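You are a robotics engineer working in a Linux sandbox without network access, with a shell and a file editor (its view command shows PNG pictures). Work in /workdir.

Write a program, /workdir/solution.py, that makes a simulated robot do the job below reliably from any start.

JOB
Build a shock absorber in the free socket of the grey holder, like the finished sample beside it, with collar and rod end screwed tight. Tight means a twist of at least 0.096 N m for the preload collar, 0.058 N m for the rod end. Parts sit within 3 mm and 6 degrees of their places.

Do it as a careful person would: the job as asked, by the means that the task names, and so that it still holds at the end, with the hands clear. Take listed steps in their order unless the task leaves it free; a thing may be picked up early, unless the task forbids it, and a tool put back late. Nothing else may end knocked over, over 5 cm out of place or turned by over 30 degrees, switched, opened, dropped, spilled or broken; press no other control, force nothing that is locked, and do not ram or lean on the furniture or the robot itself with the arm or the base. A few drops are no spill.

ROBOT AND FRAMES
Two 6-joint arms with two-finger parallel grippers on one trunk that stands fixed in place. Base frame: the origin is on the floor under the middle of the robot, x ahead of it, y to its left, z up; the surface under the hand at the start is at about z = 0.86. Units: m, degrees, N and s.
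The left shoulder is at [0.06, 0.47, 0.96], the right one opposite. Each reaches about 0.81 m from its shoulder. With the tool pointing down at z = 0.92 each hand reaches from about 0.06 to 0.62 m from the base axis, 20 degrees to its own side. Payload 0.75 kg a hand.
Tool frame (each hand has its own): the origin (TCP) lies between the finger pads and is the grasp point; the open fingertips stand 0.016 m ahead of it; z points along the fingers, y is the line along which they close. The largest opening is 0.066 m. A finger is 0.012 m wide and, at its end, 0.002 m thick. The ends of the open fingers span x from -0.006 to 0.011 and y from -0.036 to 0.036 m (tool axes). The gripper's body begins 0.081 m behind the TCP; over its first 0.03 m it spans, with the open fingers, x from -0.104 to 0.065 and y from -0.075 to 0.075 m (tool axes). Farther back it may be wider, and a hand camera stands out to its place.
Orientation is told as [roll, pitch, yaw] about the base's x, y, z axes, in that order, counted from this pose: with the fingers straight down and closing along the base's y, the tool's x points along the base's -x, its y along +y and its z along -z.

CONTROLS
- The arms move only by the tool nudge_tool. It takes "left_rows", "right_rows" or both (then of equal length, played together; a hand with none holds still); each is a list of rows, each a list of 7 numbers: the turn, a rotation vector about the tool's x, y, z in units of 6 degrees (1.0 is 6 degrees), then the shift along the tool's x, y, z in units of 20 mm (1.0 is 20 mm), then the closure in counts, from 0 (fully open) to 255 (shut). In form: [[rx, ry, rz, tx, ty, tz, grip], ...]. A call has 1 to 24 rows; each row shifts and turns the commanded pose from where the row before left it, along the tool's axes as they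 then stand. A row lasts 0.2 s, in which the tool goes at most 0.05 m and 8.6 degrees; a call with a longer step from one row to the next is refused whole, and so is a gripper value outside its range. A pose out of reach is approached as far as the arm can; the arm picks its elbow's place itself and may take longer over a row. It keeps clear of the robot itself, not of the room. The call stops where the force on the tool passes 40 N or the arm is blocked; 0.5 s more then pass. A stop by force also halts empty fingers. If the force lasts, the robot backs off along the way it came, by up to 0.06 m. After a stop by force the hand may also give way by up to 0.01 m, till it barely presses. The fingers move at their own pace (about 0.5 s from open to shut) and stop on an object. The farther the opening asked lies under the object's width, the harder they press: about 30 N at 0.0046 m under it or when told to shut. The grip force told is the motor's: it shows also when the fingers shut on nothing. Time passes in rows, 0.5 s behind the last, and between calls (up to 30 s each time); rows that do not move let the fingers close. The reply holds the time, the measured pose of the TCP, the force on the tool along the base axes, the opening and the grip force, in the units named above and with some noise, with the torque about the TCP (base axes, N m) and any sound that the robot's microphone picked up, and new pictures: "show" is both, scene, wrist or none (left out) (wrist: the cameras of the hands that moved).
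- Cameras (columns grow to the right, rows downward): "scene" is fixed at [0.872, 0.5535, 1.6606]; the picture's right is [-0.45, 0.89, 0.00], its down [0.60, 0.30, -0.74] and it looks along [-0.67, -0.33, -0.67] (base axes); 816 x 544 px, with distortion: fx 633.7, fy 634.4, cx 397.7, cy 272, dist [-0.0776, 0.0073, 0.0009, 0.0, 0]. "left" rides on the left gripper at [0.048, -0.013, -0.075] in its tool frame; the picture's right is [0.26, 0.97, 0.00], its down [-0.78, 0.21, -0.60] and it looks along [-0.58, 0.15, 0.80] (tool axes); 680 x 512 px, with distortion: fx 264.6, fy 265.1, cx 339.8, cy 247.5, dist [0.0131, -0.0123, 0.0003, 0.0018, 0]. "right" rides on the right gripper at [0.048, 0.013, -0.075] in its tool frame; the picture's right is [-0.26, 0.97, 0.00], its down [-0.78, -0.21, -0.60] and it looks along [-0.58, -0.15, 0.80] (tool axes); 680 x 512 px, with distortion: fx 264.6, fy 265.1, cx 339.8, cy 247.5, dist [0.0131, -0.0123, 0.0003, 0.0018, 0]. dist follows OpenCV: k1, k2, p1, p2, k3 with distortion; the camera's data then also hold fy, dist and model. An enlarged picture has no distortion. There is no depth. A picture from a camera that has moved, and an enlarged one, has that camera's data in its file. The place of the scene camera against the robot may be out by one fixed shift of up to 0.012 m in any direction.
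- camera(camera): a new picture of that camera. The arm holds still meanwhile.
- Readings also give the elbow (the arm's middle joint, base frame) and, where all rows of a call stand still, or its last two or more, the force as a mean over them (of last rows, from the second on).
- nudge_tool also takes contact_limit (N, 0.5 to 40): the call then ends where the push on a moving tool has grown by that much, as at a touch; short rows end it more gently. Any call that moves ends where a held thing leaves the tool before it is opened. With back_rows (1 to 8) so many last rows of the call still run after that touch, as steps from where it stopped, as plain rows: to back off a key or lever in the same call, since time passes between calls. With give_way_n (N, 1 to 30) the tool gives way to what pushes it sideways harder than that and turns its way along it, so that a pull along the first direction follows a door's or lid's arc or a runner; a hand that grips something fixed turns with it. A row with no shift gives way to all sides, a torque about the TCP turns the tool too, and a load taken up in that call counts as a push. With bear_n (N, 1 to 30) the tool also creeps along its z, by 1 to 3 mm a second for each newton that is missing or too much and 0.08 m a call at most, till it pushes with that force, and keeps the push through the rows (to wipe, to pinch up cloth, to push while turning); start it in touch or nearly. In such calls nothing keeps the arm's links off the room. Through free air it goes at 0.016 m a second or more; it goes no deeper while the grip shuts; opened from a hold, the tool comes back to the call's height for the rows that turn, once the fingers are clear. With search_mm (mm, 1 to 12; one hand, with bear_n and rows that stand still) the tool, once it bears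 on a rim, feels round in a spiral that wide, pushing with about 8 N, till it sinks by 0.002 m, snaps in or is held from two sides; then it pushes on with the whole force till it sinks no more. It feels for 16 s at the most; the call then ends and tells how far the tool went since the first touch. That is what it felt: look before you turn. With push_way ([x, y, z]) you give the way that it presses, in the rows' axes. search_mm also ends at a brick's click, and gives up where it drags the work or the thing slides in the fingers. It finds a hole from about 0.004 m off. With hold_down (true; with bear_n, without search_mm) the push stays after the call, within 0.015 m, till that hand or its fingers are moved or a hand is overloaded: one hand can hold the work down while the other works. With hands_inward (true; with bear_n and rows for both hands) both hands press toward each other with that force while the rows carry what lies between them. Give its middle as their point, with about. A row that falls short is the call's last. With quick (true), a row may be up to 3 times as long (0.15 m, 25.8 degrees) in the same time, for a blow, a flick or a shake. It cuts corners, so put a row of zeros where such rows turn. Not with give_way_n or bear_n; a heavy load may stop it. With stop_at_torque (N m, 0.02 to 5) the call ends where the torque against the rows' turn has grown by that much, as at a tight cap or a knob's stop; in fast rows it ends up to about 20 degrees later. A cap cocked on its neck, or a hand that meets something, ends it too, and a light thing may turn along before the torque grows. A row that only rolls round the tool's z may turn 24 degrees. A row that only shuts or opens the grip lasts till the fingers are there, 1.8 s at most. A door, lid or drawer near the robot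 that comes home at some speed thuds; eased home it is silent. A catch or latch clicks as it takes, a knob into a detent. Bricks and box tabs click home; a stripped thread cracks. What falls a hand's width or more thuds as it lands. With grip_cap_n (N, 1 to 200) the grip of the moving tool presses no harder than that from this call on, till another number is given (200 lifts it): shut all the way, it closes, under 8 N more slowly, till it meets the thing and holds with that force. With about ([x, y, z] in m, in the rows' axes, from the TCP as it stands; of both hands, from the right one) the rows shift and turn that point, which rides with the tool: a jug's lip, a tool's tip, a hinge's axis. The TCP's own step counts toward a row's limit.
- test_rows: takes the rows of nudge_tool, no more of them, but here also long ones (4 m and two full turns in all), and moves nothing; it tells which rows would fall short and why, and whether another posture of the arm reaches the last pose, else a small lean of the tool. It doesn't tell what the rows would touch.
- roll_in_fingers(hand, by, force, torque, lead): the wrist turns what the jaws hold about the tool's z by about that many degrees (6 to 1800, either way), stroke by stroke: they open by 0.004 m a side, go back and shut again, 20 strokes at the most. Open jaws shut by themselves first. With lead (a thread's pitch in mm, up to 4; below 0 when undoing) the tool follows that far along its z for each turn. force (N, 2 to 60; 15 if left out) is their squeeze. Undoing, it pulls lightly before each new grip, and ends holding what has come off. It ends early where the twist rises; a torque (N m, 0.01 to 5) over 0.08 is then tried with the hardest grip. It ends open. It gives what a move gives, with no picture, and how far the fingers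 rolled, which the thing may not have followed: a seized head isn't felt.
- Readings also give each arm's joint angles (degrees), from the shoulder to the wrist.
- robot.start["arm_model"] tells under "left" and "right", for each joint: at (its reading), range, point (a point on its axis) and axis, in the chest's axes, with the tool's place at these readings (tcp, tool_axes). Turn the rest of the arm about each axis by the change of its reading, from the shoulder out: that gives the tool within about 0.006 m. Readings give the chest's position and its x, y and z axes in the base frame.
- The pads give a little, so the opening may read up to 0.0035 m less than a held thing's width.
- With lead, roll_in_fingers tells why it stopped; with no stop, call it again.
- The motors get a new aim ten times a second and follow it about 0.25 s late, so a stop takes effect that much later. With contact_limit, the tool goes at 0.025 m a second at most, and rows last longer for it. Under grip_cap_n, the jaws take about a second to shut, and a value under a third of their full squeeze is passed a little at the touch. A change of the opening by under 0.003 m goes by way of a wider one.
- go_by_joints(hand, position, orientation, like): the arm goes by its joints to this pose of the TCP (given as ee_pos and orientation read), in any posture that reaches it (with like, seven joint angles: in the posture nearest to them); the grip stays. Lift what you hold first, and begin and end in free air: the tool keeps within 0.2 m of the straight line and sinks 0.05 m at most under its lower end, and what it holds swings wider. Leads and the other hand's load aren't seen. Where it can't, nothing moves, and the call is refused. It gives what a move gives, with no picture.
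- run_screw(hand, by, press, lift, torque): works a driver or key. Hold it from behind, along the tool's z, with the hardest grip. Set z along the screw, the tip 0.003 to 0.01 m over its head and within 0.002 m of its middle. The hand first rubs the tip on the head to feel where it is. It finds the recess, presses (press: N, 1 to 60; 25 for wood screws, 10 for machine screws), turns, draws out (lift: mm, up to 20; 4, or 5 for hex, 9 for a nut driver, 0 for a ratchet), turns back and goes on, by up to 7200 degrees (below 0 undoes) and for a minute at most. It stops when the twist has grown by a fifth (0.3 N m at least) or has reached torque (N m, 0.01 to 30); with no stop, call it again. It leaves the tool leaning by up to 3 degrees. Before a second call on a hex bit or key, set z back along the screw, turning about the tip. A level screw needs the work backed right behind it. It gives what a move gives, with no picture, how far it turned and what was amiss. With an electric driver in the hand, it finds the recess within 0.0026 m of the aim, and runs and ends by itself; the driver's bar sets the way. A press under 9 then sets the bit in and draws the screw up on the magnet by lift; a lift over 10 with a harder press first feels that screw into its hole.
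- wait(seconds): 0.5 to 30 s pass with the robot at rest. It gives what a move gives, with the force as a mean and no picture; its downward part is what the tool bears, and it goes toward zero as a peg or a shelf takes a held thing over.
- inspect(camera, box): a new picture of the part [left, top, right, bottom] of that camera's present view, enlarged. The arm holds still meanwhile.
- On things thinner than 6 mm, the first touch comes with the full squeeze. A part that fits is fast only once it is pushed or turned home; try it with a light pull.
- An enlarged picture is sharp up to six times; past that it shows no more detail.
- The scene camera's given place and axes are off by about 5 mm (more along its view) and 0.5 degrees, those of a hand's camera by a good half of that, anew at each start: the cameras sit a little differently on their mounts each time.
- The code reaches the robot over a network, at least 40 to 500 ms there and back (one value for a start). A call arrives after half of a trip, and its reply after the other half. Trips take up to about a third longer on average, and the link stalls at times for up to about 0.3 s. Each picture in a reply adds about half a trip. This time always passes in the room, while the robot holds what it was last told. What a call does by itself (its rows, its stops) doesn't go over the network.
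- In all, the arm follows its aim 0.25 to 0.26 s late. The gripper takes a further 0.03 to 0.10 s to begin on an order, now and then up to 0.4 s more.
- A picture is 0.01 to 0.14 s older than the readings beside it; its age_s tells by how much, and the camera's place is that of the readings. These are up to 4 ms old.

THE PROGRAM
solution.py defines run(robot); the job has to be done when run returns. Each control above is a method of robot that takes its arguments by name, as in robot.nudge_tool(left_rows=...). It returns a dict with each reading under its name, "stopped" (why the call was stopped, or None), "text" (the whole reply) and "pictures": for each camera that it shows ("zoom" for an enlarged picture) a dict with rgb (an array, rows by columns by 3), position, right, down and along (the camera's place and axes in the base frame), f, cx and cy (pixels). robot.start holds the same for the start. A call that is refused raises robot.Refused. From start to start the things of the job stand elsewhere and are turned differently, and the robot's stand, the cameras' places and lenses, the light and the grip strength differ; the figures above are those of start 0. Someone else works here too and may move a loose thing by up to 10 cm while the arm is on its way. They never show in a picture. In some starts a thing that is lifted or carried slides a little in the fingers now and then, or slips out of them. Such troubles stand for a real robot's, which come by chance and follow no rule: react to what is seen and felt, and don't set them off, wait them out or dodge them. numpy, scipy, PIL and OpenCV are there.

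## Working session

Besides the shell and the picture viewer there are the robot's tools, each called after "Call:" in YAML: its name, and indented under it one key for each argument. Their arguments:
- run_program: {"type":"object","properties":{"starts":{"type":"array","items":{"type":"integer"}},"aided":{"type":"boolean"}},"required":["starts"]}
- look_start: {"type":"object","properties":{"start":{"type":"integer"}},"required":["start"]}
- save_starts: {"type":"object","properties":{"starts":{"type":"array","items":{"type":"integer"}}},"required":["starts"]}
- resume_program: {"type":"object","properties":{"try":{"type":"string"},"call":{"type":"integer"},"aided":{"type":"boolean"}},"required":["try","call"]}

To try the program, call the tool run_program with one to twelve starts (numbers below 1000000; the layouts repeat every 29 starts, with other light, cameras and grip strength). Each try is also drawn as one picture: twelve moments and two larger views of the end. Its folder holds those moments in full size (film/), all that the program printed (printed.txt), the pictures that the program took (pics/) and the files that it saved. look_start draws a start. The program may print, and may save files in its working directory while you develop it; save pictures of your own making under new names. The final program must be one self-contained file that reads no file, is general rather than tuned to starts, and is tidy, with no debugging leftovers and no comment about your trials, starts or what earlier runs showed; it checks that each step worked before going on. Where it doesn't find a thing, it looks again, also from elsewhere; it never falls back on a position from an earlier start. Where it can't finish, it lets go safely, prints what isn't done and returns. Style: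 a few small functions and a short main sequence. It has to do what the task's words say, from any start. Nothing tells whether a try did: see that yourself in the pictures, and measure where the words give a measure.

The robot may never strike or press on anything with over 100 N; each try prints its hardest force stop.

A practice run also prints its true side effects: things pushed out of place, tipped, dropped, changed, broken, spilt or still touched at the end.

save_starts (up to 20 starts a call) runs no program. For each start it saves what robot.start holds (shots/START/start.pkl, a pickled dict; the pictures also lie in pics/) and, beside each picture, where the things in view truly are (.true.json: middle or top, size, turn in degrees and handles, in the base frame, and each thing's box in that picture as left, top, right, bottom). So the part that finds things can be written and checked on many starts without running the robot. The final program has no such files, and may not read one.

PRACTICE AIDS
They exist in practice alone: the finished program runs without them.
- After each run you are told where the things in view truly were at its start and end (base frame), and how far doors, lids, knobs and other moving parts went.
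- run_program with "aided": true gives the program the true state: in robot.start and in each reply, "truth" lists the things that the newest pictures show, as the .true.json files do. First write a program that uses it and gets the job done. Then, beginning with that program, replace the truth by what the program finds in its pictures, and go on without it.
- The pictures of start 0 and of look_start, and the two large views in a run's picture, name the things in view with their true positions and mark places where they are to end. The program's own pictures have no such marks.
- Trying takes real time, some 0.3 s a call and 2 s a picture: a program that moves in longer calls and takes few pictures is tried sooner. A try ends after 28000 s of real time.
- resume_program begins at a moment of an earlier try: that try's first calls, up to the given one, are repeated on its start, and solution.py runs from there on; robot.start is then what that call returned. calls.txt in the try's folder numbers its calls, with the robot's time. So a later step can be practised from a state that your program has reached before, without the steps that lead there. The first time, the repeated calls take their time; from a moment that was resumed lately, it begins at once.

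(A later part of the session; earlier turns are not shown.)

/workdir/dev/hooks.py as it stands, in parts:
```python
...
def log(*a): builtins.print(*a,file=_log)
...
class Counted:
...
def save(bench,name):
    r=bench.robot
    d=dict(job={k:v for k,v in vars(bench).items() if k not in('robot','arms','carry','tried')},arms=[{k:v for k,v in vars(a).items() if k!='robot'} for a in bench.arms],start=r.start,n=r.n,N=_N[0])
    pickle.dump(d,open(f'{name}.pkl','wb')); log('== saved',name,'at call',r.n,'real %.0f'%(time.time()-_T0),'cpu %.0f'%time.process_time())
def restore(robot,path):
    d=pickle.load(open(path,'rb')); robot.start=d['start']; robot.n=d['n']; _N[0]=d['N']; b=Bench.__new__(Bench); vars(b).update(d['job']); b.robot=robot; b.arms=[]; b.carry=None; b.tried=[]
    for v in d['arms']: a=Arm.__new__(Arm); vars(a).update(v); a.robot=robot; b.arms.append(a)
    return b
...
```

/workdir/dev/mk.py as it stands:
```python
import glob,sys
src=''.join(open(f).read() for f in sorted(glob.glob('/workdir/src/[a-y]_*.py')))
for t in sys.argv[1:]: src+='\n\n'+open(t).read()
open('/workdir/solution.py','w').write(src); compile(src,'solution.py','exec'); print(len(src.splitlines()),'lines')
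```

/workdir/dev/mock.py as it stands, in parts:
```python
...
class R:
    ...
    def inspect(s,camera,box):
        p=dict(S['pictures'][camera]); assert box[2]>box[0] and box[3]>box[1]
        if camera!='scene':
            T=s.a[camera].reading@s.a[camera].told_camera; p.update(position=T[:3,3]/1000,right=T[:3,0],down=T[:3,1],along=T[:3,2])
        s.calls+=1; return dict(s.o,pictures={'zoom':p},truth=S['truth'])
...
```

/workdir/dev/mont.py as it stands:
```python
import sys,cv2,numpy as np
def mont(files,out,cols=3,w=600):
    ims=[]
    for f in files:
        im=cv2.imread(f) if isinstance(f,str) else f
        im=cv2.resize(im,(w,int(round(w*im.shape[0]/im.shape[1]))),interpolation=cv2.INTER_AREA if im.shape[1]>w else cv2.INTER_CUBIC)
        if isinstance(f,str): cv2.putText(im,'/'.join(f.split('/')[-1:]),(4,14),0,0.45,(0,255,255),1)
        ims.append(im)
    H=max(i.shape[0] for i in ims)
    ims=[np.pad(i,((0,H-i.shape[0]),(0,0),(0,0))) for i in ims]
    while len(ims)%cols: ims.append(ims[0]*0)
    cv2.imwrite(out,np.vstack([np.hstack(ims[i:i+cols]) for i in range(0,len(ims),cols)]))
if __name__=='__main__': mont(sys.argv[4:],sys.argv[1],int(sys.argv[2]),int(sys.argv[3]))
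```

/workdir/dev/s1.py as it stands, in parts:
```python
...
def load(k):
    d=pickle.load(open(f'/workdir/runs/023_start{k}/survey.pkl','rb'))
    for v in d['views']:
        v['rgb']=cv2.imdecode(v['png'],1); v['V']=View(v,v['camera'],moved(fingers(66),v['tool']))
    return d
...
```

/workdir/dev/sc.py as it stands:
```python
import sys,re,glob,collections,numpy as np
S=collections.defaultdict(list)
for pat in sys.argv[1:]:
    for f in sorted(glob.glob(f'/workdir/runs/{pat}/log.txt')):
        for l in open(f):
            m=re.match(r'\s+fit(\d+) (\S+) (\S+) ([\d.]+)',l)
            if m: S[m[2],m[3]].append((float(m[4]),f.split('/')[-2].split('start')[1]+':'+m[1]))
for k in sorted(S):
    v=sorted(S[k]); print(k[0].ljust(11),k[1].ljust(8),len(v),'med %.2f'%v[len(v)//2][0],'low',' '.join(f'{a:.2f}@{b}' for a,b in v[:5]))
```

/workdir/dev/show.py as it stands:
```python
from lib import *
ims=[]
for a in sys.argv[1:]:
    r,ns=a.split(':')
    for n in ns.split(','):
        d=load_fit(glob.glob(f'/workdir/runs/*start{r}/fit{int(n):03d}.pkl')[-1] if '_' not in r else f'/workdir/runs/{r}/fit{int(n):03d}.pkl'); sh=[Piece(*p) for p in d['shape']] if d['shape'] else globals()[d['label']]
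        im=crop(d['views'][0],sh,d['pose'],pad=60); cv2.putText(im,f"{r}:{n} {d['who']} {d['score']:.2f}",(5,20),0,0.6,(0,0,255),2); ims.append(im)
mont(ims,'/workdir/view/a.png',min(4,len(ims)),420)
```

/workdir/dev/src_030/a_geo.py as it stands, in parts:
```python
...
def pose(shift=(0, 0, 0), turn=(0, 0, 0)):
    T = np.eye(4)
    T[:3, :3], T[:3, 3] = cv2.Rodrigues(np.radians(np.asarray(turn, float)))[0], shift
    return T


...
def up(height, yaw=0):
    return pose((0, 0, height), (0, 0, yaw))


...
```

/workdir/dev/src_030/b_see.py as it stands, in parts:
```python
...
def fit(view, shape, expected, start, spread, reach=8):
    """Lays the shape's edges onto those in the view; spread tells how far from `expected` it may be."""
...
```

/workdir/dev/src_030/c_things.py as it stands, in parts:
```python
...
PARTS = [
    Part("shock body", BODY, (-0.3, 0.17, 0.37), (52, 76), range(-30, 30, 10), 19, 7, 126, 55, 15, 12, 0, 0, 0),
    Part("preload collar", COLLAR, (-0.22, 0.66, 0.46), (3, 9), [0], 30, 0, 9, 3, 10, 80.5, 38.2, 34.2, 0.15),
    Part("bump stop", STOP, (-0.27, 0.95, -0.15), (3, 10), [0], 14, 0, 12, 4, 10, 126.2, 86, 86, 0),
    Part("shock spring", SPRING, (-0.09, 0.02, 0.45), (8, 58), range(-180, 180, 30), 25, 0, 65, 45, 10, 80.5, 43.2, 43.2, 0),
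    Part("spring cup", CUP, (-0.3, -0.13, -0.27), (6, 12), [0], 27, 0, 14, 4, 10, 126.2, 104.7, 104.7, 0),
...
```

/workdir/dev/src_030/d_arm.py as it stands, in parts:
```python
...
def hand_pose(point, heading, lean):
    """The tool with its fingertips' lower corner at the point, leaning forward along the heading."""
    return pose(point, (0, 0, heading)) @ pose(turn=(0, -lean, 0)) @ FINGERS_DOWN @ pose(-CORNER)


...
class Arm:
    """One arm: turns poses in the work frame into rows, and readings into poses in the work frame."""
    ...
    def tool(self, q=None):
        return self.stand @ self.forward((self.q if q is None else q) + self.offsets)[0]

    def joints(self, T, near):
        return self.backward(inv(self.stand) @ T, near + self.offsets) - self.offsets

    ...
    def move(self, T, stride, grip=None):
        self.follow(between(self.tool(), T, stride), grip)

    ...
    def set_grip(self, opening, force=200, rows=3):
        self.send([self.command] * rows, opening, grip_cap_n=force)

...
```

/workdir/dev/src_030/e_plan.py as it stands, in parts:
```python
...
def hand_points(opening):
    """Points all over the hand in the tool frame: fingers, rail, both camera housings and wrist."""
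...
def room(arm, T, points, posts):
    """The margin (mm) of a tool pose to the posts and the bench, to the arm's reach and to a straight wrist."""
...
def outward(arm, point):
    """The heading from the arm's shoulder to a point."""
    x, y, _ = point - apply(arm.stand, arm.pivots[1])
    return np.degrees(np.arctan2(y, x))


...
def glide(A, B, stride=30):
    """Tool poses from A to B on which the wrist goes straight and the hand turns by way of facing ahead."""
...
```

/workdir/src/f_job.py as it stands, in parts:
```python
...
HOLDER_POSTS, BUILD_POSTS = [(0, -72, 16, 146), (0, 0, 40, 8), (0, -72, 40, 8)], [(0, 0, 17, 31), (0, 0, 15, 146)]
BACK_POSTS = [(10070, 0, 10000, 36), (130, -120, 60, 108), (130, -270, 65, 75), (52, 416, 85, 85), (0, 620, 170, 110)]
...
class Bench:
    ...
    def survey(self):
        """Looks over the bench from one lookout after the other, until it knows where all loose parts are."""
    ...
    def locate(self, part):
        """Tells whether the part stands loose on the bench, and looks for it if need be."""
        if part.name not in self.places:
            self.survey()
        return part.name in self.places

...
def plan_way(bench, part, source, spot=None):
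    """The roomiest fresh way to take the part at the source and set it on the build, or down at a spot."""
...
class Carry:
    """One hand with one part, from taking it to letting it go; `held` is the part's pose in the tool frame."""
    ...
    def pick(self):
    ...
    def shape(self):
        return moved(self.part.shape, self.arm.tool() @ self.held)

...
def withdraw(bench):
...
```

```bash
cd /workdir; cat > dev/sl.py <<'E'
import re,glob,sys,numpy as np
for f in sorted(sum((glob.glob(f'/workdir/runs/{p}/log.txt') for p in sys.argv[1:]),[])):
    cur=None; last=None; k=0; ev=[]
    for l in open(f):
        if l.startswith('== saved'): cur=l.split()[2][7:]
        if l.startswith('plan_way'): k=0
        m=re.match(r'\s+fit(\d+) check (\w+) (\S+) off \[(.*?)\] at \[(.*?)\]',l)
        if m and float(m[3])<0.5: ev.append(f"{cur[:3]}{m[1]}:{m[3]}")
        m=re.match(r'check held \[(.*?)\] open (\S+)',l)
        if m:
            x=np.array(m[1].split(),float); k+=1
            if k>1 and last is not None and np.linalg.norm(x[:3]-last[:3])>2.5: ev.append(f"{cur}#{k} d={np.round(x[:3]-last[:3],0)} o{m[2]}")
            last=x
        if l.startswith('lower False'): ev.append(cur+':noGo')
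        if l.startswith('!!'): ev.append(l[14:60].strip())
    print(f[14:-8].replace('start',''),' '.join(ev))
E
python3 dev/sl.py '030_*'; grep -n -A14 "plan_way --- shock body" runs/028_start152/log.txt | head -18 | cut -c1-180; python3 dev/sc.py '030_*'
```

```text
030_149 
030_163 
030_164 collar#2 d=[1. 0. 3.] o29.0
030_165 
030_166 find : the preload collar is not where it was
030_167 
030_168 find : the preload collar is not where it was
030_169 find : the bump stop is not where it was seen
030_170 
030_171 find : the spring cup is not where it was seen
030_172 collar#2 d=[-0. -1.  3.] o29.0 cup114:0.37 cup#2 d=[3. 1. 3.] o26.0
030_173 spr112:0.49 spr113:0.48 spring#2 d=[-0. -0.  3.] o24.0 spr115:0.46 spr116:0.45 spr117:0.48
68:plan_way --- shock body left lean 30 take -50 put -50 margin 28 ()
69-route 12 rows least room 59 ends 73 63
70-route 15 rows least room 23 ends 62 23
71-travel err [-2.2  1.7 -2.6] l n=45 t=76 corner [-60.3 101.3  87.4] F [-3.9, 3.5, -0.2] open 66.1 q [ 49   5 108   1  36  -3]
72-  fit021 find BODY 0.78 off [-1.7  0.1 -0.9 -0.2  0.1 -0.3] at [-51.1  89.3  -0.9]
73-  fit022 find BODY 0.73 off [ 0.4 -0.3 -0.5 -0.   0.   0.6] at [-50.7  89.   -1.3]
74-sink True err [-0.1 -0.3 -0.5] l n=51 t=82 corner [-48.1  85.8  53.1] F [1.4, -0.3, 2.4] open 37.1 q [ 50  10 108   0  29  -2]
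75-settle err [-0.1 -0.3 -0.5]
76-   >> 53 nudge_tool stopped in row 5 (left hand): the held thing left the tool; the commanded pose is now the measured one []
77-!! TROUBLE in send : stopped in row 5 (left hand): the held thing left the tool; the commanded pose is now the measured one
78-route 15 rows least room 35 ends 35 63
79-route 12 rows least room 60 ends 63 73
80-travel err [-2.8 -0.2 -2.1] r n=56 t=96 corner [-229.3 -187.7  286.5] F [-0.5, -3.6, -2.9] open 66.1 q [ 81 -12  88 -25  93  65]
81-  fit023 sight HOLDER 0.69 off [-0.   0.2 -0.4 -0.   0.  -0. ] at [-0.   0.2 -0.4]
82-learn right offsets [ 0.   0.3 -0.8 -1.3  1.2  1. ] origin [426.5  16.9 860.7   0.2   0.3  -0.4]
<genexpr>   FINGERS  375 med 0.47 low 0.19@169:012 0.20@149:013 0.20@149:015 0.20@169:013 0.20@169:015
check       BODY     48 med 0.77 low 0.66@173:051 0.67@172:056 0.69@173:052 0.70@171:058 0.71@163:056
check       COLLAR   50 med 0.77 low 0.65@172:061 0.69@169:064 0.69@172:063 0.70@167:062 0.71@149:064
check       CUP      49 med 0.86 low 0.37@172:114 0.78@163:122 0.78@173:131 0.79@163:124 0.79@173:126
check       ROD_END  48 med 0.85 low 0.73@168:153 0.74@149:129 0.74@167:143 0.74@172:124 0.75@167:147
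check       SPRING   58 med 0.69 low 0.45@173:116 0.46@173:115 0.48@173:113 0.48@173:117 0.49@173:112
check       STOP     48 med 0.91 low 0.85@163:098 0.86@172:093 0.87@149:101 0.87@163:097 0.87@166:100
find        BODY     24 med 0.72 low 0.61@173:049 0.64@149:048 0.64@163:053 0.64@166:048 0.64@172:050
find        COLLAR   30 med 0.74 low 0.00@166:057 0.06@166:058 0.23@168:074 0.24@168:073 0.66@163:062
find        CUP      26 med 0.81 low 0.03@171:115 0.13@171:116 0.70@168:137 0.71@168:136 0.71@171:120
find        ROD_END  24 med 0.83 low 0.66@167:140 0.69@172:122 0.75@172:123 0.76@169:127 0.76@171:130
find        SPRING   25 med 0.67 low 0.49@149:107 0.52@149:108 0.61@164:102 0.62@167:121 0.62@173:108
find        STOP     26 med 0.92 low 0.07@169:090 0.10@169:091 0.85@163:095 0.85@164:091 0.86@149:096
find_axis   BUILD    493 med 0.65 low 0.45@168:167 0.45@168:178 0.45@168:179 0.45@168:184 0.45@168:190
find_axis   HOLDER   12 med 0.81 low 0.75@167:054 0.76@173:055 0.79@149:054 0.79@164:055 0.80@163:059
seated      BODY     12 med 0.66 low 0.57@173:057 0.62@172:057 0.65@163:061 0.66@164:057 0.66@166:056
seated      COLLAR   160 med 0.79 low 0.72@149:087 0.72@163:090 0.72@167:109 0.73@149:093 0.74@149:083
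seated      CUP      12 med 0.86 low 0.75@163:126 0.82@164:121 0.83@168:145 0.84@171:129 0.85@170:119
seated      ROD_END  233 med 0.87 low 0.71@168:187 0.76@163:143 0.76@163:171 0.76@171:148 0.77@168:164
seated      SPRING   12 med 0.77 low 0.69@163:116 0.73@169:116 0.75@149:116 0.75@167:129 0.75@168:135
seated      STOP     12 med 0.91 low 0.86@172:100 0.87@163:104 0.89@171:104 0.90@149:105 0.91@166:107
sight       HOLDER   241 med 0.70 low 0.11@168:046 0.14@164:031 0.15@171:033 0.15@173:031 0.17@172:031
survey      BODY     12 med 0.73 low 0.65@172:043 0.67@169:042 0.71@173:043 0.72@164:043 0.72@168:058
survey      COLLAR   14 med 0.65 low 0.58@168:076 0.58@171:046 0.60@168:059 0.62@166:060 0.63@169:043
survey      CUP      19 med 0.62 low 0.07@163:048 0.21@163:047 0.31@163:049 0.53@149:046 0.58@168:062
survey      ROD_END  16 med 0.68 low 0.62@149:047 0.62@165:047 0.62@168:080 0.64@166:064 0.64@168:063
survey      SPRING   15 med 0.66 low 0.53@168:061 0.55@171:048 0.57@167:045 0.59@163:046 0.60@168:078
survey      STOP     15 med 0.79 low 0.51@173:045 0.75@166:061 0.76@166:044 0.77@164:045 0.78@170:044
```

```bash
cd /workdir/dev; python3 show.py 030_start149:106,107,108,109 030_start173:111,112,114,117; grep -E "fit(10[6-9]|11[0-2])" ../runs/030_start149/log.txt | cut -c1-130;  grep -E "fit(10[8-9]|11[0-9])" ../runs/030_start173/log.txt | cut -c1-130
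```

```text
  fit106 find SPRING 0.73 off [ 0.2  0.2  0.1 -0.3 -0.4 -3. ] at [-83.5 -28.5   0.1]
  fit107 find SPRING 0.49 off [ 0.4 -0.8  0.  -0.1 -0.1 -2.4] at [-82.9 -29.2   0.1]
  fit108 find SPRING 0.52 off [ 0.2 -0.7  0.   0.3  0.2 -1.9] at [-83.1 -29.1   0.1]
  fit109 check SPRING 0.70 off [-0.5  0.5  0.5 -0.3 -0.2  2.9] at [-84.5 -27.9  35.2]
  fit110 check SPRING 0.68 off [-0.6  0.5  0.  -0.1  0.1 -0.1] at [-41.9  46.5 145.3]
  fit111 sight HOLDER 0.66 off [-0.2  0.2  0.3  0.1 -0.1  0.1] at [-0.2  0.2  0.3]
  fit112 check SPRING 0.69 off [ 0.3 -0.1 -0.4  0.  -0.   2.5] at [  2.8  -0.  137.1]
  fit108 find SPRING 0.62 off [-0.1  0.1 -0.9 -0.   0.  -2.5] at [-127.1   62.6   -0.9]
  fit109 check SPRING 0.60 off [-0.2  0.6 -0.1  0.4  0.1 -7.4] at [-127.5   64.1   37.4]
  fit110 check SPRING 0.69 off [ 0.2  0.2 -1.3 -0.2 -0.3 16. ] at [-127.8   63.8   39.2]
  fit111 check SPRING 0.50 off [ 2.1  0.  -2.6  0.3 -0.1  6.9] at [-55.9  11.4 141.3]
  fit112 check SPRING 0.49 off [ 2.2  0.1 -0.7  0.2 -0.1  6.1] at [-55.8  11.5 141.2]
  fit113 check SPRING 0.48 off [-0.3 -0.9 -1.  -0.2 -0.   0.8] at [-53.2  11.2 142.1]
  fit114 sight HOLDER 0.69 off [-0.6  0.5 -0.3  0.1 -0.1  0.1] at [-0.6  0.5 -0.3]
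  fit115 check SPRING 0.46 off [ 0.1  0.   0.3  0.3 -0.9  6.3] at [  0.6   0.1 127.8]
  fit116 check SPRING 0.45 off [ 0.1  0.   2.1  0.3 -0.9  5.9] at [  0.7   0.  127.7]
  fit117 check SPRING 0.48 off [ 0.   0.1  0.1  0.4 -0.9  7.6] at [  0.6   0.1 127.7]
  fit118 find_axis BUILD 0.72 off [ 0.7 -0.2  0.6 -0.2 -0.4 -0. ] at [ 0.7 -0.2  0.6]
  fit119 check SPRING 0.54 off [-0.1 -0.4 -0.7  1.   0.1  8.3] at [-0.   0.7 42.7]
```

View /workdir/view/a.png

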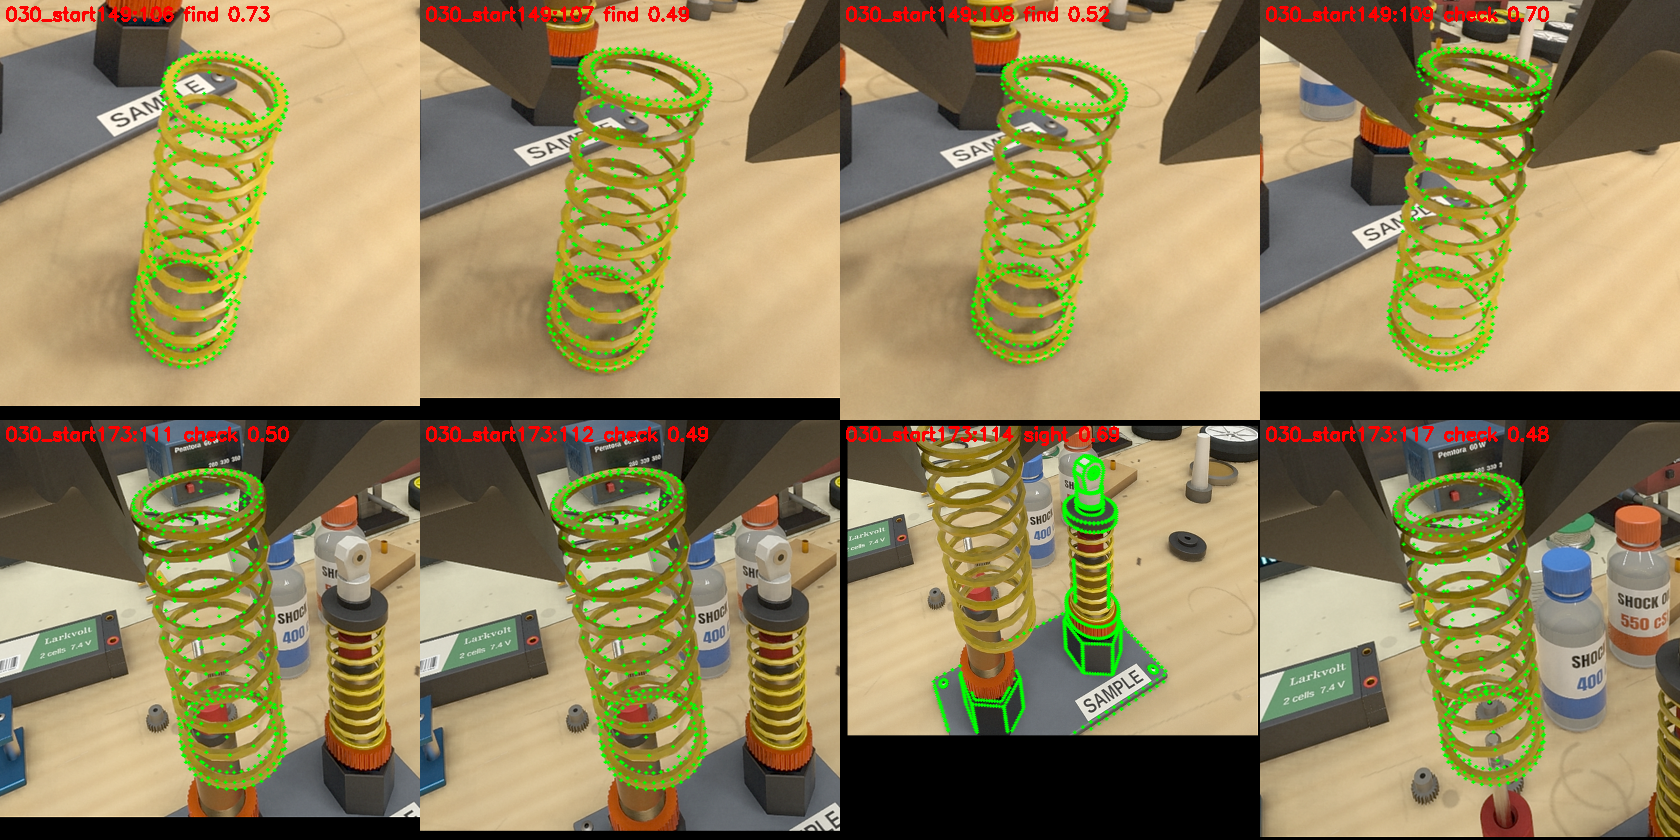

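```bash
cd /workdir; grep -h "saved before_body" runs/030_start{163,170,166}/log.txt; cat > dev/drop.py <<'E'
import random
def drop_all(robot,path,seed,heights):
    now=robot.start; robot=Counted(robot); bench=restore(robot,path); rnd=random.Random(seed)
    bench.survey()
    for part in PARTS[::-1]:
        try:
            bench.locate(part); way=plan_way(bench,part,bench.places[part.name]); c=Carry(bench,part,way); c.pick(); arm=way.arm
            h=rnd.choice(heights); arm.move(pose((rnd.uniform(-25,0),rnd.uniform(-15,15),h-40))@arm.tool(),10)
            p=(arm.tool()@c.held)[:3,3]; arm.set_grip(arm.opening+4); arm.move(up(60)@arm.tool(),20); print(part.name,'dropped from',p.round())
            bench.block=bench.block+[(*p[:2],25,26)]*0
        except Trouble as e: print(part.name,e)
    withdraw(bench); save(bench,'dropped'); robot.inspect(camera='scene',box=[150,150,650,480])
E
cat > dev/r3.py <<'E'
def run(robot): drop_all(robot,'/workdir/runs/030_start163/before_body.pkl',1,[30,60,100,140])
E
python3 dev/mk.py dev/hooks.py dev/drop.py dev/r3.py
```

```text
== saved before_body at call 31 real 100 cpu 11
== saved before_body at call 30 real 99 cpu 10
== saved before_body at call 30 real 106 cpu 10
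1295 lines
```

Call:
resume_program:
  try: "030_start163"
  call: 31

```text
start 163: the program ran to its end; ended at 220 s after 113 calls; force stops 0; side effects: none; picture: runs/034_start163/film.png
truly, at the start (base frame, m): shock body middle [0.375, 0.108, 0.925], turned -90.0 degrees; bump stop middle [0.272, 0.001, 0.866], turned 54.0 degrees; shock spring middle [0.274, -0.149, 0.892], turned 87.0 degrees; spring cup middle [0.418, 0.153, 0.867], turned 171.0 degrees; preload collar middle [0.341, -0.01, 0.865], turned -85.0 degrees; rod end middle [0.356, -0.159, 0.873], turned -62.0 degrees; finished shock absorber middle [0.425, -0.052, 0.936], turned -90.0 degrees; oil bottle cap middle [0.518, -0.068, 0.954], turned -65.0 degrees; oil bottle cap middle [0.535, -0.132, 0.954], turned -112.0 degrees; shock oil bottle middle [0.518, -0.068, 0.909], turned -65.0 degrees; shock oil bottle middle [0.535, -0.132, 0.909], turned -112.0 degrees; pinion gear middle [0.497, -0.011, 0.865], turned -40.0 degrees; felt dauber middle [0.502, -0.253, 0.895], turned -90.0 degrees; shock stand middle [0.53, 0.16, 0.877], turned -90.0 degrees; pinion gear middle [0.513, 0.028, 0.865], turned -90.0 degrees; pinion gear middle [0.536, -0.022, 0.865], turned 10.0 degrees
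truly, at the end (base frame, m): shock body middle [0.375, -0.003, 0.87], turned 91.0 degrees; bump stop middle [0.239, 0.009, 0.866], turned 9.0 degrees; shock spring middle [0.297, -0.247, 0.892], turned -50.0 degrees; spring cup middle [0.4, 0.152, 0.867], turned 171.0 degrees; preload collar middle [0.331, -0.002, 0.865], turned -85.0 degrees; rod end middle [0.346, -0.151, 0.873], turned -61.0 degrees; body clip middle [0.308, 0.554, 0.964], turned -43.0 degrees; body clip middle [0.362, 0.507, 0.958], turned -43.0 degrees; body clip middle [0.358, 0.505, 0.946], turned -43.0 degrees; body clip middle [0.305, 0.55, 0.947], turned -43.0 degrees; right rear wheel middle [0.405, 0.5, 0.91], turned to -0.0 degrees (shut 0.0, open 360.0); motor spindle middle [0.42, 0.486, 0.91], turned to 0.1 degrees (shut 0.0, open 360.0); left rear wheel middle [0.295, 0.601, 0.91], turned to -0.0 degrees (shut 0.0, open 360.0); run-in motor switch middle [0.49, 0.418, 0.935], slid to 0.0 (shut 0.0, open 0.008); speed dial middle [0.51, 0.399, 0.938], turned to 0.0 degrees (shut 0.0, open 180.0); run-in motor middle [0.477, 0.436, 0.897], turned -43.0 degrees
truly, parts that move: right rear wheel turns from 0 (shut) to 360 (open) degrees: -0 at the start, -0 to -0 on the way, -0 at the end; motor spindle turns from 0 (shut) to 360 (open) degrees: 0.1 at the start, 0.1 to 0.1 on the way, 0.1 at the end; left rear wheel turns from 0 (shut) to 360 (open) degrees: -0 at the start, -0 to -0 on the way, -0 at the end; run-in motor switch slides from 0 (shut) to 8 (open) mm: 0 at the start, 0 to 0 on the way, 0 at the end; speed dial turns from 0 (shut) to 180 (open) degrees: 0 at the start, 0 to 0 on the way, 0 at the end
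rod end dropped from [ -77. -170.   63.]
spring cup dropped from [-26. 133.  30.]
shock spring dropped from [-165. -162.  146.]
bump stop dropped from [-176.  -31.   53.]
preload collar dropped from [-92. -22. 138.]
shock body dropped from [-55.  78.  32.]
```

```bash
cd /workdir; f=$(ls runs/034_start163/pics/*_zoom.png | tail -1); python3 - $f <<'E'
import cv2,sys
a=cv2.imread(sys.argv[1]); b=cv2.imread('runs/028_start152/film/05_244s.png'); print(a.shape,b.shape)
b=cv2.resize(b[250:544,200:641],(a.shape[1],a.shape[0]),interpolation=cv2.INTER_CUBIC)
cv2.imwrite('view/a.png',cv2.hconcat([a,b]))
E
tail -2 runs/034_start163/calls.txt; grep saved runs/034_start163/log.txt
```

```text
(542, 816, 3) (400, 640, 3)
143 219.4 s go_by_joints
144 219.5 s inspect
== saved dropped at call 143 real 277 cpu 10
```

View /workdir/view/a.png

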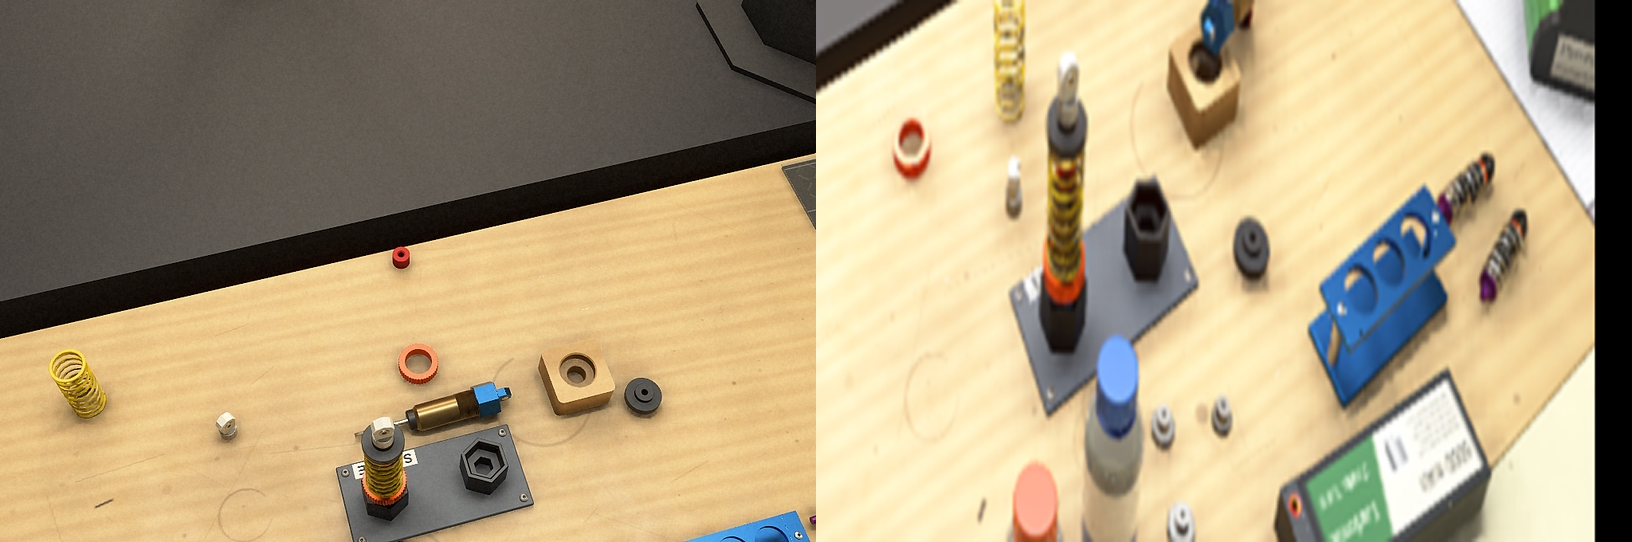

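```bash
cd /workdir/dev; cat > t7.py <<'E'
from lib import *
S=pickle.load(open('/workdir/shots/0/start.pkl','rb'))
class R: start=S
arm=Arm(R,'left'); pts=hand_points(37)
for O in [(425,20),(475,-80),(525,20)]:
    arm.stand=inv(pose((*O,860))); out=outward(arm,np.zeros(3))
    for lean in (-40,-25):
      s=''
      for h in list(range(-180,-139,10))+list(range(60,141,10)):
        A=hand_pose((-100,50,200),out,30); B=hand_pose((0,0,80),h,lean); q=arm.joints(A,arm.q)
        for T in glide(A,B,15): q=arm.joints(T,q)
        r=room(arm,B,pts,HOLDER_POSTS+BACK_POSTS)
        if r>0: s+=f" [{h-out:.0f}: r{r:.0f} j5 {q[3]:.0f} j6 {q[4]:.0f} j7 {q[5]:.0f}]"
      print(O,round(out),lean,s)
E
python3 t7.py
```

```text
(425, 20) -51 -40  [-129: r17 j5 -41 j6 61 j7 -100] [-119: r11 j5 -41 j6 71 j7 -94] [-109: r5 j5 -40 j6 82 j7 -89] [-99: r3 j5 -40 j6 94 j7 -86] [111: r37 j5 41 j6 80 j7 90] [121: r37 j5 41 j6 69 j7 95] [131: r40 j5 41 j6 59 j7 101] [141: r47 j5 40 j6 50 j7 109] [151: r39 j5 37 j6 41 j7 120] [161: r31 j5 30 j6 33 j7 135] [171: r24 j5 17 j6 28 j7 156] [181: r19 j5 -2 j6 26 j7 183] [191: r25 j5 -20 j6 29 j7 209]
(425, 20) -51 -25  [-129: r12 j5 -23 j6 71 j7 -115] [-119: r11 j5 -24 j6 78 j7 -106] [-109: r6 j5 -25 j6 86 j7 -99] [111: r24 j5 25 j6 85 j7 100] [121: r40 j5 24 j6 77 j7 108] [131: r54 j5 22 j6 70 j7 117] [141: r55 j5 20 j6 64 j7 127] [151: r54 j5 16 j6 59 j7 139] [161: r51 j5 12 j6 55 j7 152] [171: r48 j5 6 j6 52 j7 166] [181: r41 j5 -1 j6 51 j7 181] [191: r34 j5 -7 j6 53 j7 196]
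(475, -80) -53 -40  [143: r6 j5 30 j6 66 j7 128] [153: r22 j5 26 j6 55 j7 137] [163: r34 j5 19 j6 47 j7 150] [173: r40 j5 8 j6 43 j7 167] [183: r40 j5 -4 j6 42 j7 186] [193: r37 j5 -15 j6 45 j7 203]
(475, -80) -53 -25 
(525, 20) -44 -40  [-136: r17 j5 -36 j6 63 j7 -115] [-126: r11 j5 -37 j6 75 j7 -109] [124: r8 j5 38 j6 78 j7 109] [134: r29 j5 36 j6 65 j7 113] [144: r49 j5 34 j6 55 j7 121] [154: r46 j5 29 j6 46 j7 132] [164: r39 j5 21 j6 39 j7 148] [174: r33 j5 9 j6 35 j7 167] [184: r32 j5 -6 j6 35 j7 189]
(525, 20) -44 -25  [144: r8 j5 17 j6 77 j7 137] [154: r17 j5 13 j6 70 j7 147] [164: r24 j5 9 j6 66 j7 159] [174: r28 j5 3 j6 64 j7 172] [184: r28 j5 -2 j6 63 j7 185]
```

```bash
cd /workdir; wc -l src/*.py dev/*.py; cat src/a_geo.py src/b_see.py
```

```text
   136 src/a_geo.py
   122 src/b_see.py
    60 src/c_things.py
   242 src/d_arm.py
    77 src/e_plan.py
   545 src/f_job.py
    28 dev/ba.py
    39 dev/base.py
    48 dev/bundle.py
    12 dev/drop.py
    56 dev/e1.py
    15 dev/e2.py
    20 dev/e3.py
    24 dev/e4.py
    16 dev/e5.py
     6 dev/e6.py
    31 dev/e7.py
    18 dev/e8.py
    20 dev/e9.py
    17 dev/en.py
   113 dev/fitlib.py
    19 dev/geo.py
    94 dev/hooks.py
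    26 dev/lib.py
     4 dev/mk.py
    43 dev/mock.py
    13 dev/mont.py
     8 dev/mt.py
    18 dev/mt2.py
    25 dev/p1.py
    13 dev/p2.py
    13 dev/plot.py
     8 dev/r1.py
     6 dev/r2.py
     1 dev/r3.py
    28 dev/rect.py
    14 dev/s1.py
    14 dev/s2.py
    19 dev/s3.py
    18 dev/s4.py
    31 dev/s5.py
    33 dev/s6.py
     9 dev/sc.py
     8 dev/show.py
    16 dev/sl.py
    14 dev/survey.py
     7 dev/t1.py
    55 dev/t10.py
    13 dev/t11.py
     9 dev/t12.py
    18 dev/t13.py
    19 dev/t14.py
    13 dev/t2.py
    22 dev/t3.py
    23 dev/t4.py
    23 dev/t5.py
    18 dev/t6.py
    14 dev/t7.py
     8 dev/t8.py
    10 dev/t9.py
    11 dev/tq.py
    15 dev/u1.py
    13 dev/u2.py
    11 dev/u3.py
     6 dev/v1.py
    11 dev/v2.py
    19 dev/v3.py
  2478 total
"""Builds a shock absorber in the free socket of the holder.

Lengths are in mm and angles in degrees. The work frame has its origin on the bench under the free
socket, z up, and the sample on its -y side.
"""
from collections import namedtuple
from itertools import product

import cv2
import numpy as np
from numpy.linalg import inv, norm
from scipy.optimize import least_squares
from scipy.spatial import ConvexHull
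from scipy.spatial.transform import Rotation


class Trouble(Exception):
    """A step did not work."""


# ---------------------------------------------------------------- poses and shapes

UP = np.array([0, 0, 1.0])


def pose(shift=(0, 0, 0), turn=(0, 0, 0)):
    T = np.eye(4)
    T[:3, :3], T[:3, 3] = cv2.Rodrigues(np.radians(np.asarray(turn, float)))[0], shift
    return T


def twist(T):
    return np.r_[T[:3, 3], Rotation.from_matrix(T[:3, :3]).as_rotvec(degrees=True)]


def screw(x):
    return pose(x[:3], x[3:])


def up(height, yaw=0):
    return pose((0, 0, height), (0, 0, yaw))


def apply(T, points):
    return np.asarray(points) @ T[:3, :3].T + T[:3, 3]


def unit(v):
    return v / (norm(v, axis=-1, keepdims=True) + 1e-12)


# A shape is a list of convex pieces. Each row of `edges` is a point on an edge, the edge's direction
# and the normals of the two faces that meet there; `planes` bound the volume that hides other edges.
Piece = namedtuple("Piece", "edges planes")


def stroke(a, b, left=(0, 0, 0), right=(0, 0, 0), spacing=1.5):
    a, b = np.asarray(a, float), np.asarray(b, float)
    count = int(np.clip(round(norm(b - a) / spacing), 1, 24))
    return [[a + (b - a) * (i + 0.5) / count, unit(b - a), left, right] for i in range(count)]


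def solid(corners, show="bst"):
    """The convex hull of the corners, showing the edges at its bottom, sides and top as asked."""
    hull, edges = ConvexHull(corners), []
    low, high = corners[:, 2].min(), corners[:, 2].max()
    for i, j in np.ndindex(hull.neighbors.shape):
        left, right = hull.equations[[i, hull.neighbors[i, j]], :3]
        a, b = corners[np.delete(hull.simplices[i], j)]
        kind = "b" if a[2] == b[2] == low else "t" if a[2] == b[2] == high else "s"
        if i < hull.neighbors[i, j] and left @ right < 0.9999 and kind in show:
            edges += stroke(a, b, left, right)
    return [Piece(np.reshape(edges, (-1, 4, 3)), np.unique(hull.equations.round(5), axis=0))]


def ring(radius, z, sides=40):
    t = np.linspace(0, 2 * np.pi, sides, endpoint=False)
    return np.c_[radius * np.cos(t), radius * np.sin(t), np.full(sides, z)]


def lathe(profile, show="bst", sides=40):
    return solid(np.concatenate([ring(radius, z, sides) for radius, z in profile]), show)


def drum(radius, low, high, show="bst", bevel=0, sides=40):
    profile = [(radius - bevel, low), (radius, low + bevel), (radius, high - bevel), (radius - bevel, high)]
    return lathe(sorted(set(profile)), show, sides)


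def block(x, y, low, high, show="bst"):
    return solid(np.array([(i, j, k) for i in (-x, x) for j in (-y, y) for k in (low, high)], float), show)


def line(points, closed=False):
    ends = np.roll(points, -1, 0) if closed else points[1:]
    return [Piece(np.array([e for a, b in zip(points, ends) for e in stroke(a, b)]), np.zeros((0, 4)))]


def circle(radius, z, sides=20):
    return line(ring(radius, z, sides), True)


def wire(path, radius, sides=18):
    edges = []
    for a, b in zip(path, path[1:]):
        along = unit(b - a)
        across = unit(np.cross(along, UP))
        out = ring(1, 0, 2 * sides) @ [across, np.cross(along, across), along]
        edges += [[(a + b) / 2 + radius * out[k - 1], along, out[k - 2], out[k]] for k in range(0, 2 * sides, 2)]
    return [Piece(np.array(edges), np.zeros((0, 4)))]


def moved(shape, T):
    back = inv(T)
    return [Piece(p.edges @ T[:3, :3].T + np.outer([1, 0, 0, 0], T[:3, 3]), p.planes @ back) for p in shape]


def hidden(points, eye, shape):
    """Which of the points a piece of the shape hides from the eye."""
    result = np.zeros(len(points), bool)
    for planes in (p.planes for p in shape if len(p.planes)):
        near, far = points @ planes[:, :3].T + planes[:, 3] + 0.15, planes @ np.r_[eye, 1] + 0.15
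        cross = near / (near - far + 1e-12)
        enter = np.where(near > far, cross, 0).max(1, initial=0)
        leave = np.where(near <= far, cross, 1).min(1, initial=1)
        result |= enter < leave
    return result


def outline(shape, eye, screens=()):
    """Points and directions of the shape's creases and silhouettes that the eye sees."""
    points, along, left, right = np.concatenate([p.edges for p in shape]).transpose(1, 0, 2)
    a, b = ((eye - points) * left).sum(1) >= 0, ((eye - points) * right).sum(1) >= 0
    keep = (a != b) | (a & ((left * right).sum(1) < 0.93))
    keep[keep] = ~hidden(points[keep], eye, [*shape, *screens])
    return points[keep], along[keep]


# ---------------------------------------------------------------- pictures

GRID = 2.5
TINTS = np.array([[0.1, 0.1, 0.1], [1, -1, 0], [0, 1, -1]])  # log RGB to brightness, redness and yellowness


def camera_pose(picture):
    axes = Rotation.from_matrix(np.column_stack([picture[k] for k in ("right", "down", "along")]))
    return pose(1000 * np.asarray(picture["position"]), axes.as_rotvec(degrees=True))


class View:
    """An enlarged picture, its camera's pose in the work frame, and what blocks its sight."""

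    def __init__(self, picture, camera, screens=()):
        self.rgb = cv2.GaussianBlur(picture["rgb"].astype(np.float32), (0, 0), 0.8)
        self.f, self.centre = picture["f"], np.array([picture["cx"], picture["cy"]])
        self.camera, self.screens = camera, list(screens)

    def pixels(self, points):
        seen = apply(inv(self.camera), points)
        return self.centre + self.f * seen[..., :2] / np.maximum(seen[..., 2:], 1)

    def covers(self, uv, margin=4):
        return ((uv > margin) & (uv < np.array(self.rgb.shape[1::-1]) - 1 - margin)).all(-1)

    def edges(self, shape, T):
        """The shape's edges at pose T: pixels, normals, and how a twist of T moves them along these."""
        eye = inv(T) @ self.camera
        points, along = outline(shape, eye[:3, 3], moved(self.screens, inv(T)))
        uv = self.pixels(apply(T, points))
        normal = unit(self.pixels(apply(T, points + 0.01 * along)) - uv)[:, ::-1] * [1, -1]
        depth = apply(inv(eye), points)[:, 2:]
        pull = np.c_[self.f * normal, ((self.centre - uv) * normal).sum(1)] / depth @ eye[:3, :3].T
        keep = self.covers(uv)
        return uv[keep], normal[keep], np.c_[pull, np.radians(np.cross(points, pull))][keep]

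    def offsets(self, uv, normal, reach):
        """How far along each normal the picture's nearest clear edge lies, and how clear it is."""
        steps = np.arange(-int(2 * reach) - 3, int(2 * reach) + 4) / 2
        probe = uv[:, None] + normal[:, None] * steps[:, None]
        sideways = normal[:, None, ::-1] * [1, -1]
        profile = np.mean([cv2.remap(self.rgb, (probe + k * sideways).astype(np.float32), None, cv2.INTER_CUBIC,
                                     borderMode=cv2.BORDER_REPLICATE) for k in (-3, -1.5, 0, 1.5, 3)], 0)
        slope, steps = norm(profile[:, 2:] - profile[:, :-2], axis=2), steps[2:-2]
        a, b, c = slope[:, :-2], slope[:, 1:-1], slope[:, 2:]
        merit = np.where((b >= a) & (b > c) & (b > 2.5), np.sqrt(b) * np.exp(-(steps / reach) ** 2), 0)
        best = np.arange(len(uv)), merit.argmax(1)
        a, b, c = a[best], b[best], c[best]
        return steps[best[1]] + (a - c) / 4 / np.minimum(a - 2 * b + c, -1e-6), (merit[best] > 0) * np.minimum(b / 12, 1)

    def edge_maps(self, shrink):
        """For twelve directions, how much each pixel of the shrunk picture looks like an edge across it."""
        small = cv2.resize(16 * np.sqrt(self.rgb), None, fx=1 / shrink, fy=1 / shrink, interpolation=cv2.INTER_AREA)
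        gx, gy = (cv2.Sobel(cv2.GaussianBlur(small, (0, 0), 0.7), -1, *d) / 8 for d in ((1, 0), (0, 1)))
        slopes = np.array([norm(gx * np.cos(a) + gy * np.sin(a), axis=2) for a in np.arange(12) * np.pi / 12])
        clear = np.maximum(slopes - 1.5 * np.roll(slopes, 6, 0), 0).astype(np.float32)
        return np.array([cv2.GaussianBlur(m / (m + 4), (0, 0), 1) for m in clear])


Fit = namedtuple("Fit", "pose score doubt")


def scan(view, shape, guesses, radius, shrink=2):
    """The best of the guessed poses, and where it fits when shifted across the view by up to radius."""
    depth = apply(inv(view.camera), guesses[0][:3, 3])[2]
    reach, best = int(np.clip(radius * view.f / depth / shrink, 1, 150)), (-1, guesses[0], guesses[0])
    maps = np.pad(view.edge_maps(shrink), ((0, 0), (reach, reach), (reach, reach)))
    for T in guesses:
        uv, normal, pull = view.edges(shape, T)
        if len(uv) < 12:
            continue
        ways = np.round(np.arctan2(normal[:, 1], normal[:, 0]) * 12 / np.pi).astype(int) % 12
        votes = sum(maps[k, v:v + 2 * reach + 1, u:u + 2 * reach + 1]
                    for k, (u, v) in zip(ways, (uv / shrink).astype(int))) / (len(uv) + 10)
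        if votes.max() > best[0]:
            shift = shrink * (np.array(np.unravel_index(votes.argmax(), votes.shape))[::-1] - reach)
            best = votes.max(), T, T @ pose(np.linalg.lstsq(pull[:, :3], normal @ shift, rcond=0.01)[0])
    return best[1:]


def fit(view, shape, expected, start, spread, reach=8):
    """Lays the shape's edges onto those in the view; spread tells how far from `expected` it may be."""
    T, stiffness = start, np.diag(1 / np.asarray(spread, float))
    for reach in np.geomspace(reach, 1.5, 7):
        uv, normal, pull = view.edges(shape, T)
        if len(uv) < 12:
            return Fit(expected, 0, np.diag(spread) ** 2)
        offset, clear = view.offsets(uv, normal, reach)
        step, drift = np.zeros(6), twist(inv(expected) @ T)
        for softness in (1, 0.5, 0.25, 0.25):
            weight = clear / np.hypot(1, (pull @ step - offset) / (softness * reach)) / np.sqrt(reach)
            system = np.r_[pull * weight[:, None], stiffness]
            step = np.linalg.lstsq(system, np.r_[offset * weight, -stiffness @ drift], rcond=None)[0]
        T = T @ screw(step)
    near = abs(pull @ step - offset) < np.maximum(0.8, 0.16 * norm(pull[:, :3], axis=1))
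    return Fit(T, np.mean(np.minimum(2 * clear, 1) * near), inv(system.T @ system))


def likely_places(view, part, bench):
    """The points of the bench's grid where the view shows a patch of the part's colour and size, best first."""
    def layer(image, z):
        return cv2.remap(image.astype(np.float32), view.pixels(bench + [0, 0, z]).astype(np.float32), None, cv2.INTER_LINEAR)

    def in_sight(points):
        return view.covers(view.pixels(points)) & ~hidden(points, view.camera[:3, 3], view.screens)

    tint, probes = np.log(view.rgb + 12) @ TINTS.T, bench[::6, ::6].reshape(-1, 3)
    u, v = view.pixels(probes[in_sight(probes)]).astype(int).T
    tint -= np.median(tint[v, u], 0)
    share = tint @ part.tint / norm(part.tint) ** 2
    stray = norm(tint - share[..., None] * part.tint, axis=2) / (0.35 * norm(part.tint) * np.maximum(share, 0.5))
    alike = np.clip(share, 0, 1) * np.exp(-0.5 * (stray ** 2 + np.maximum(share - 1.5, 0) ** 2))
    bare = np.exp(-(norm(tint, axis=2) / 0.15) ** 2)
    layers = np.mean([layer(np.dstack([alike, bare]), z) for z in np.linspace(*part.band, 5)], 0)
    near, far = (cv2.GaussianBlur(layers, (0, 0), size / GRID) for size in (0.3 * part.width, 0.5 * part.width + 12))
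    votes = (near[..., 0] - 1.3 * far[..., 0]) * far[..., 1] ** 0.7
    peaks = (votes == cv2.dilate(votes, np.ones((11, 11)))) & (votes > 0.04)
    places = bench[peaks][np.argsort(-votes[peaks])]
    return places[in_sight(places + [0, 0, np.mean(part.band)])]
```

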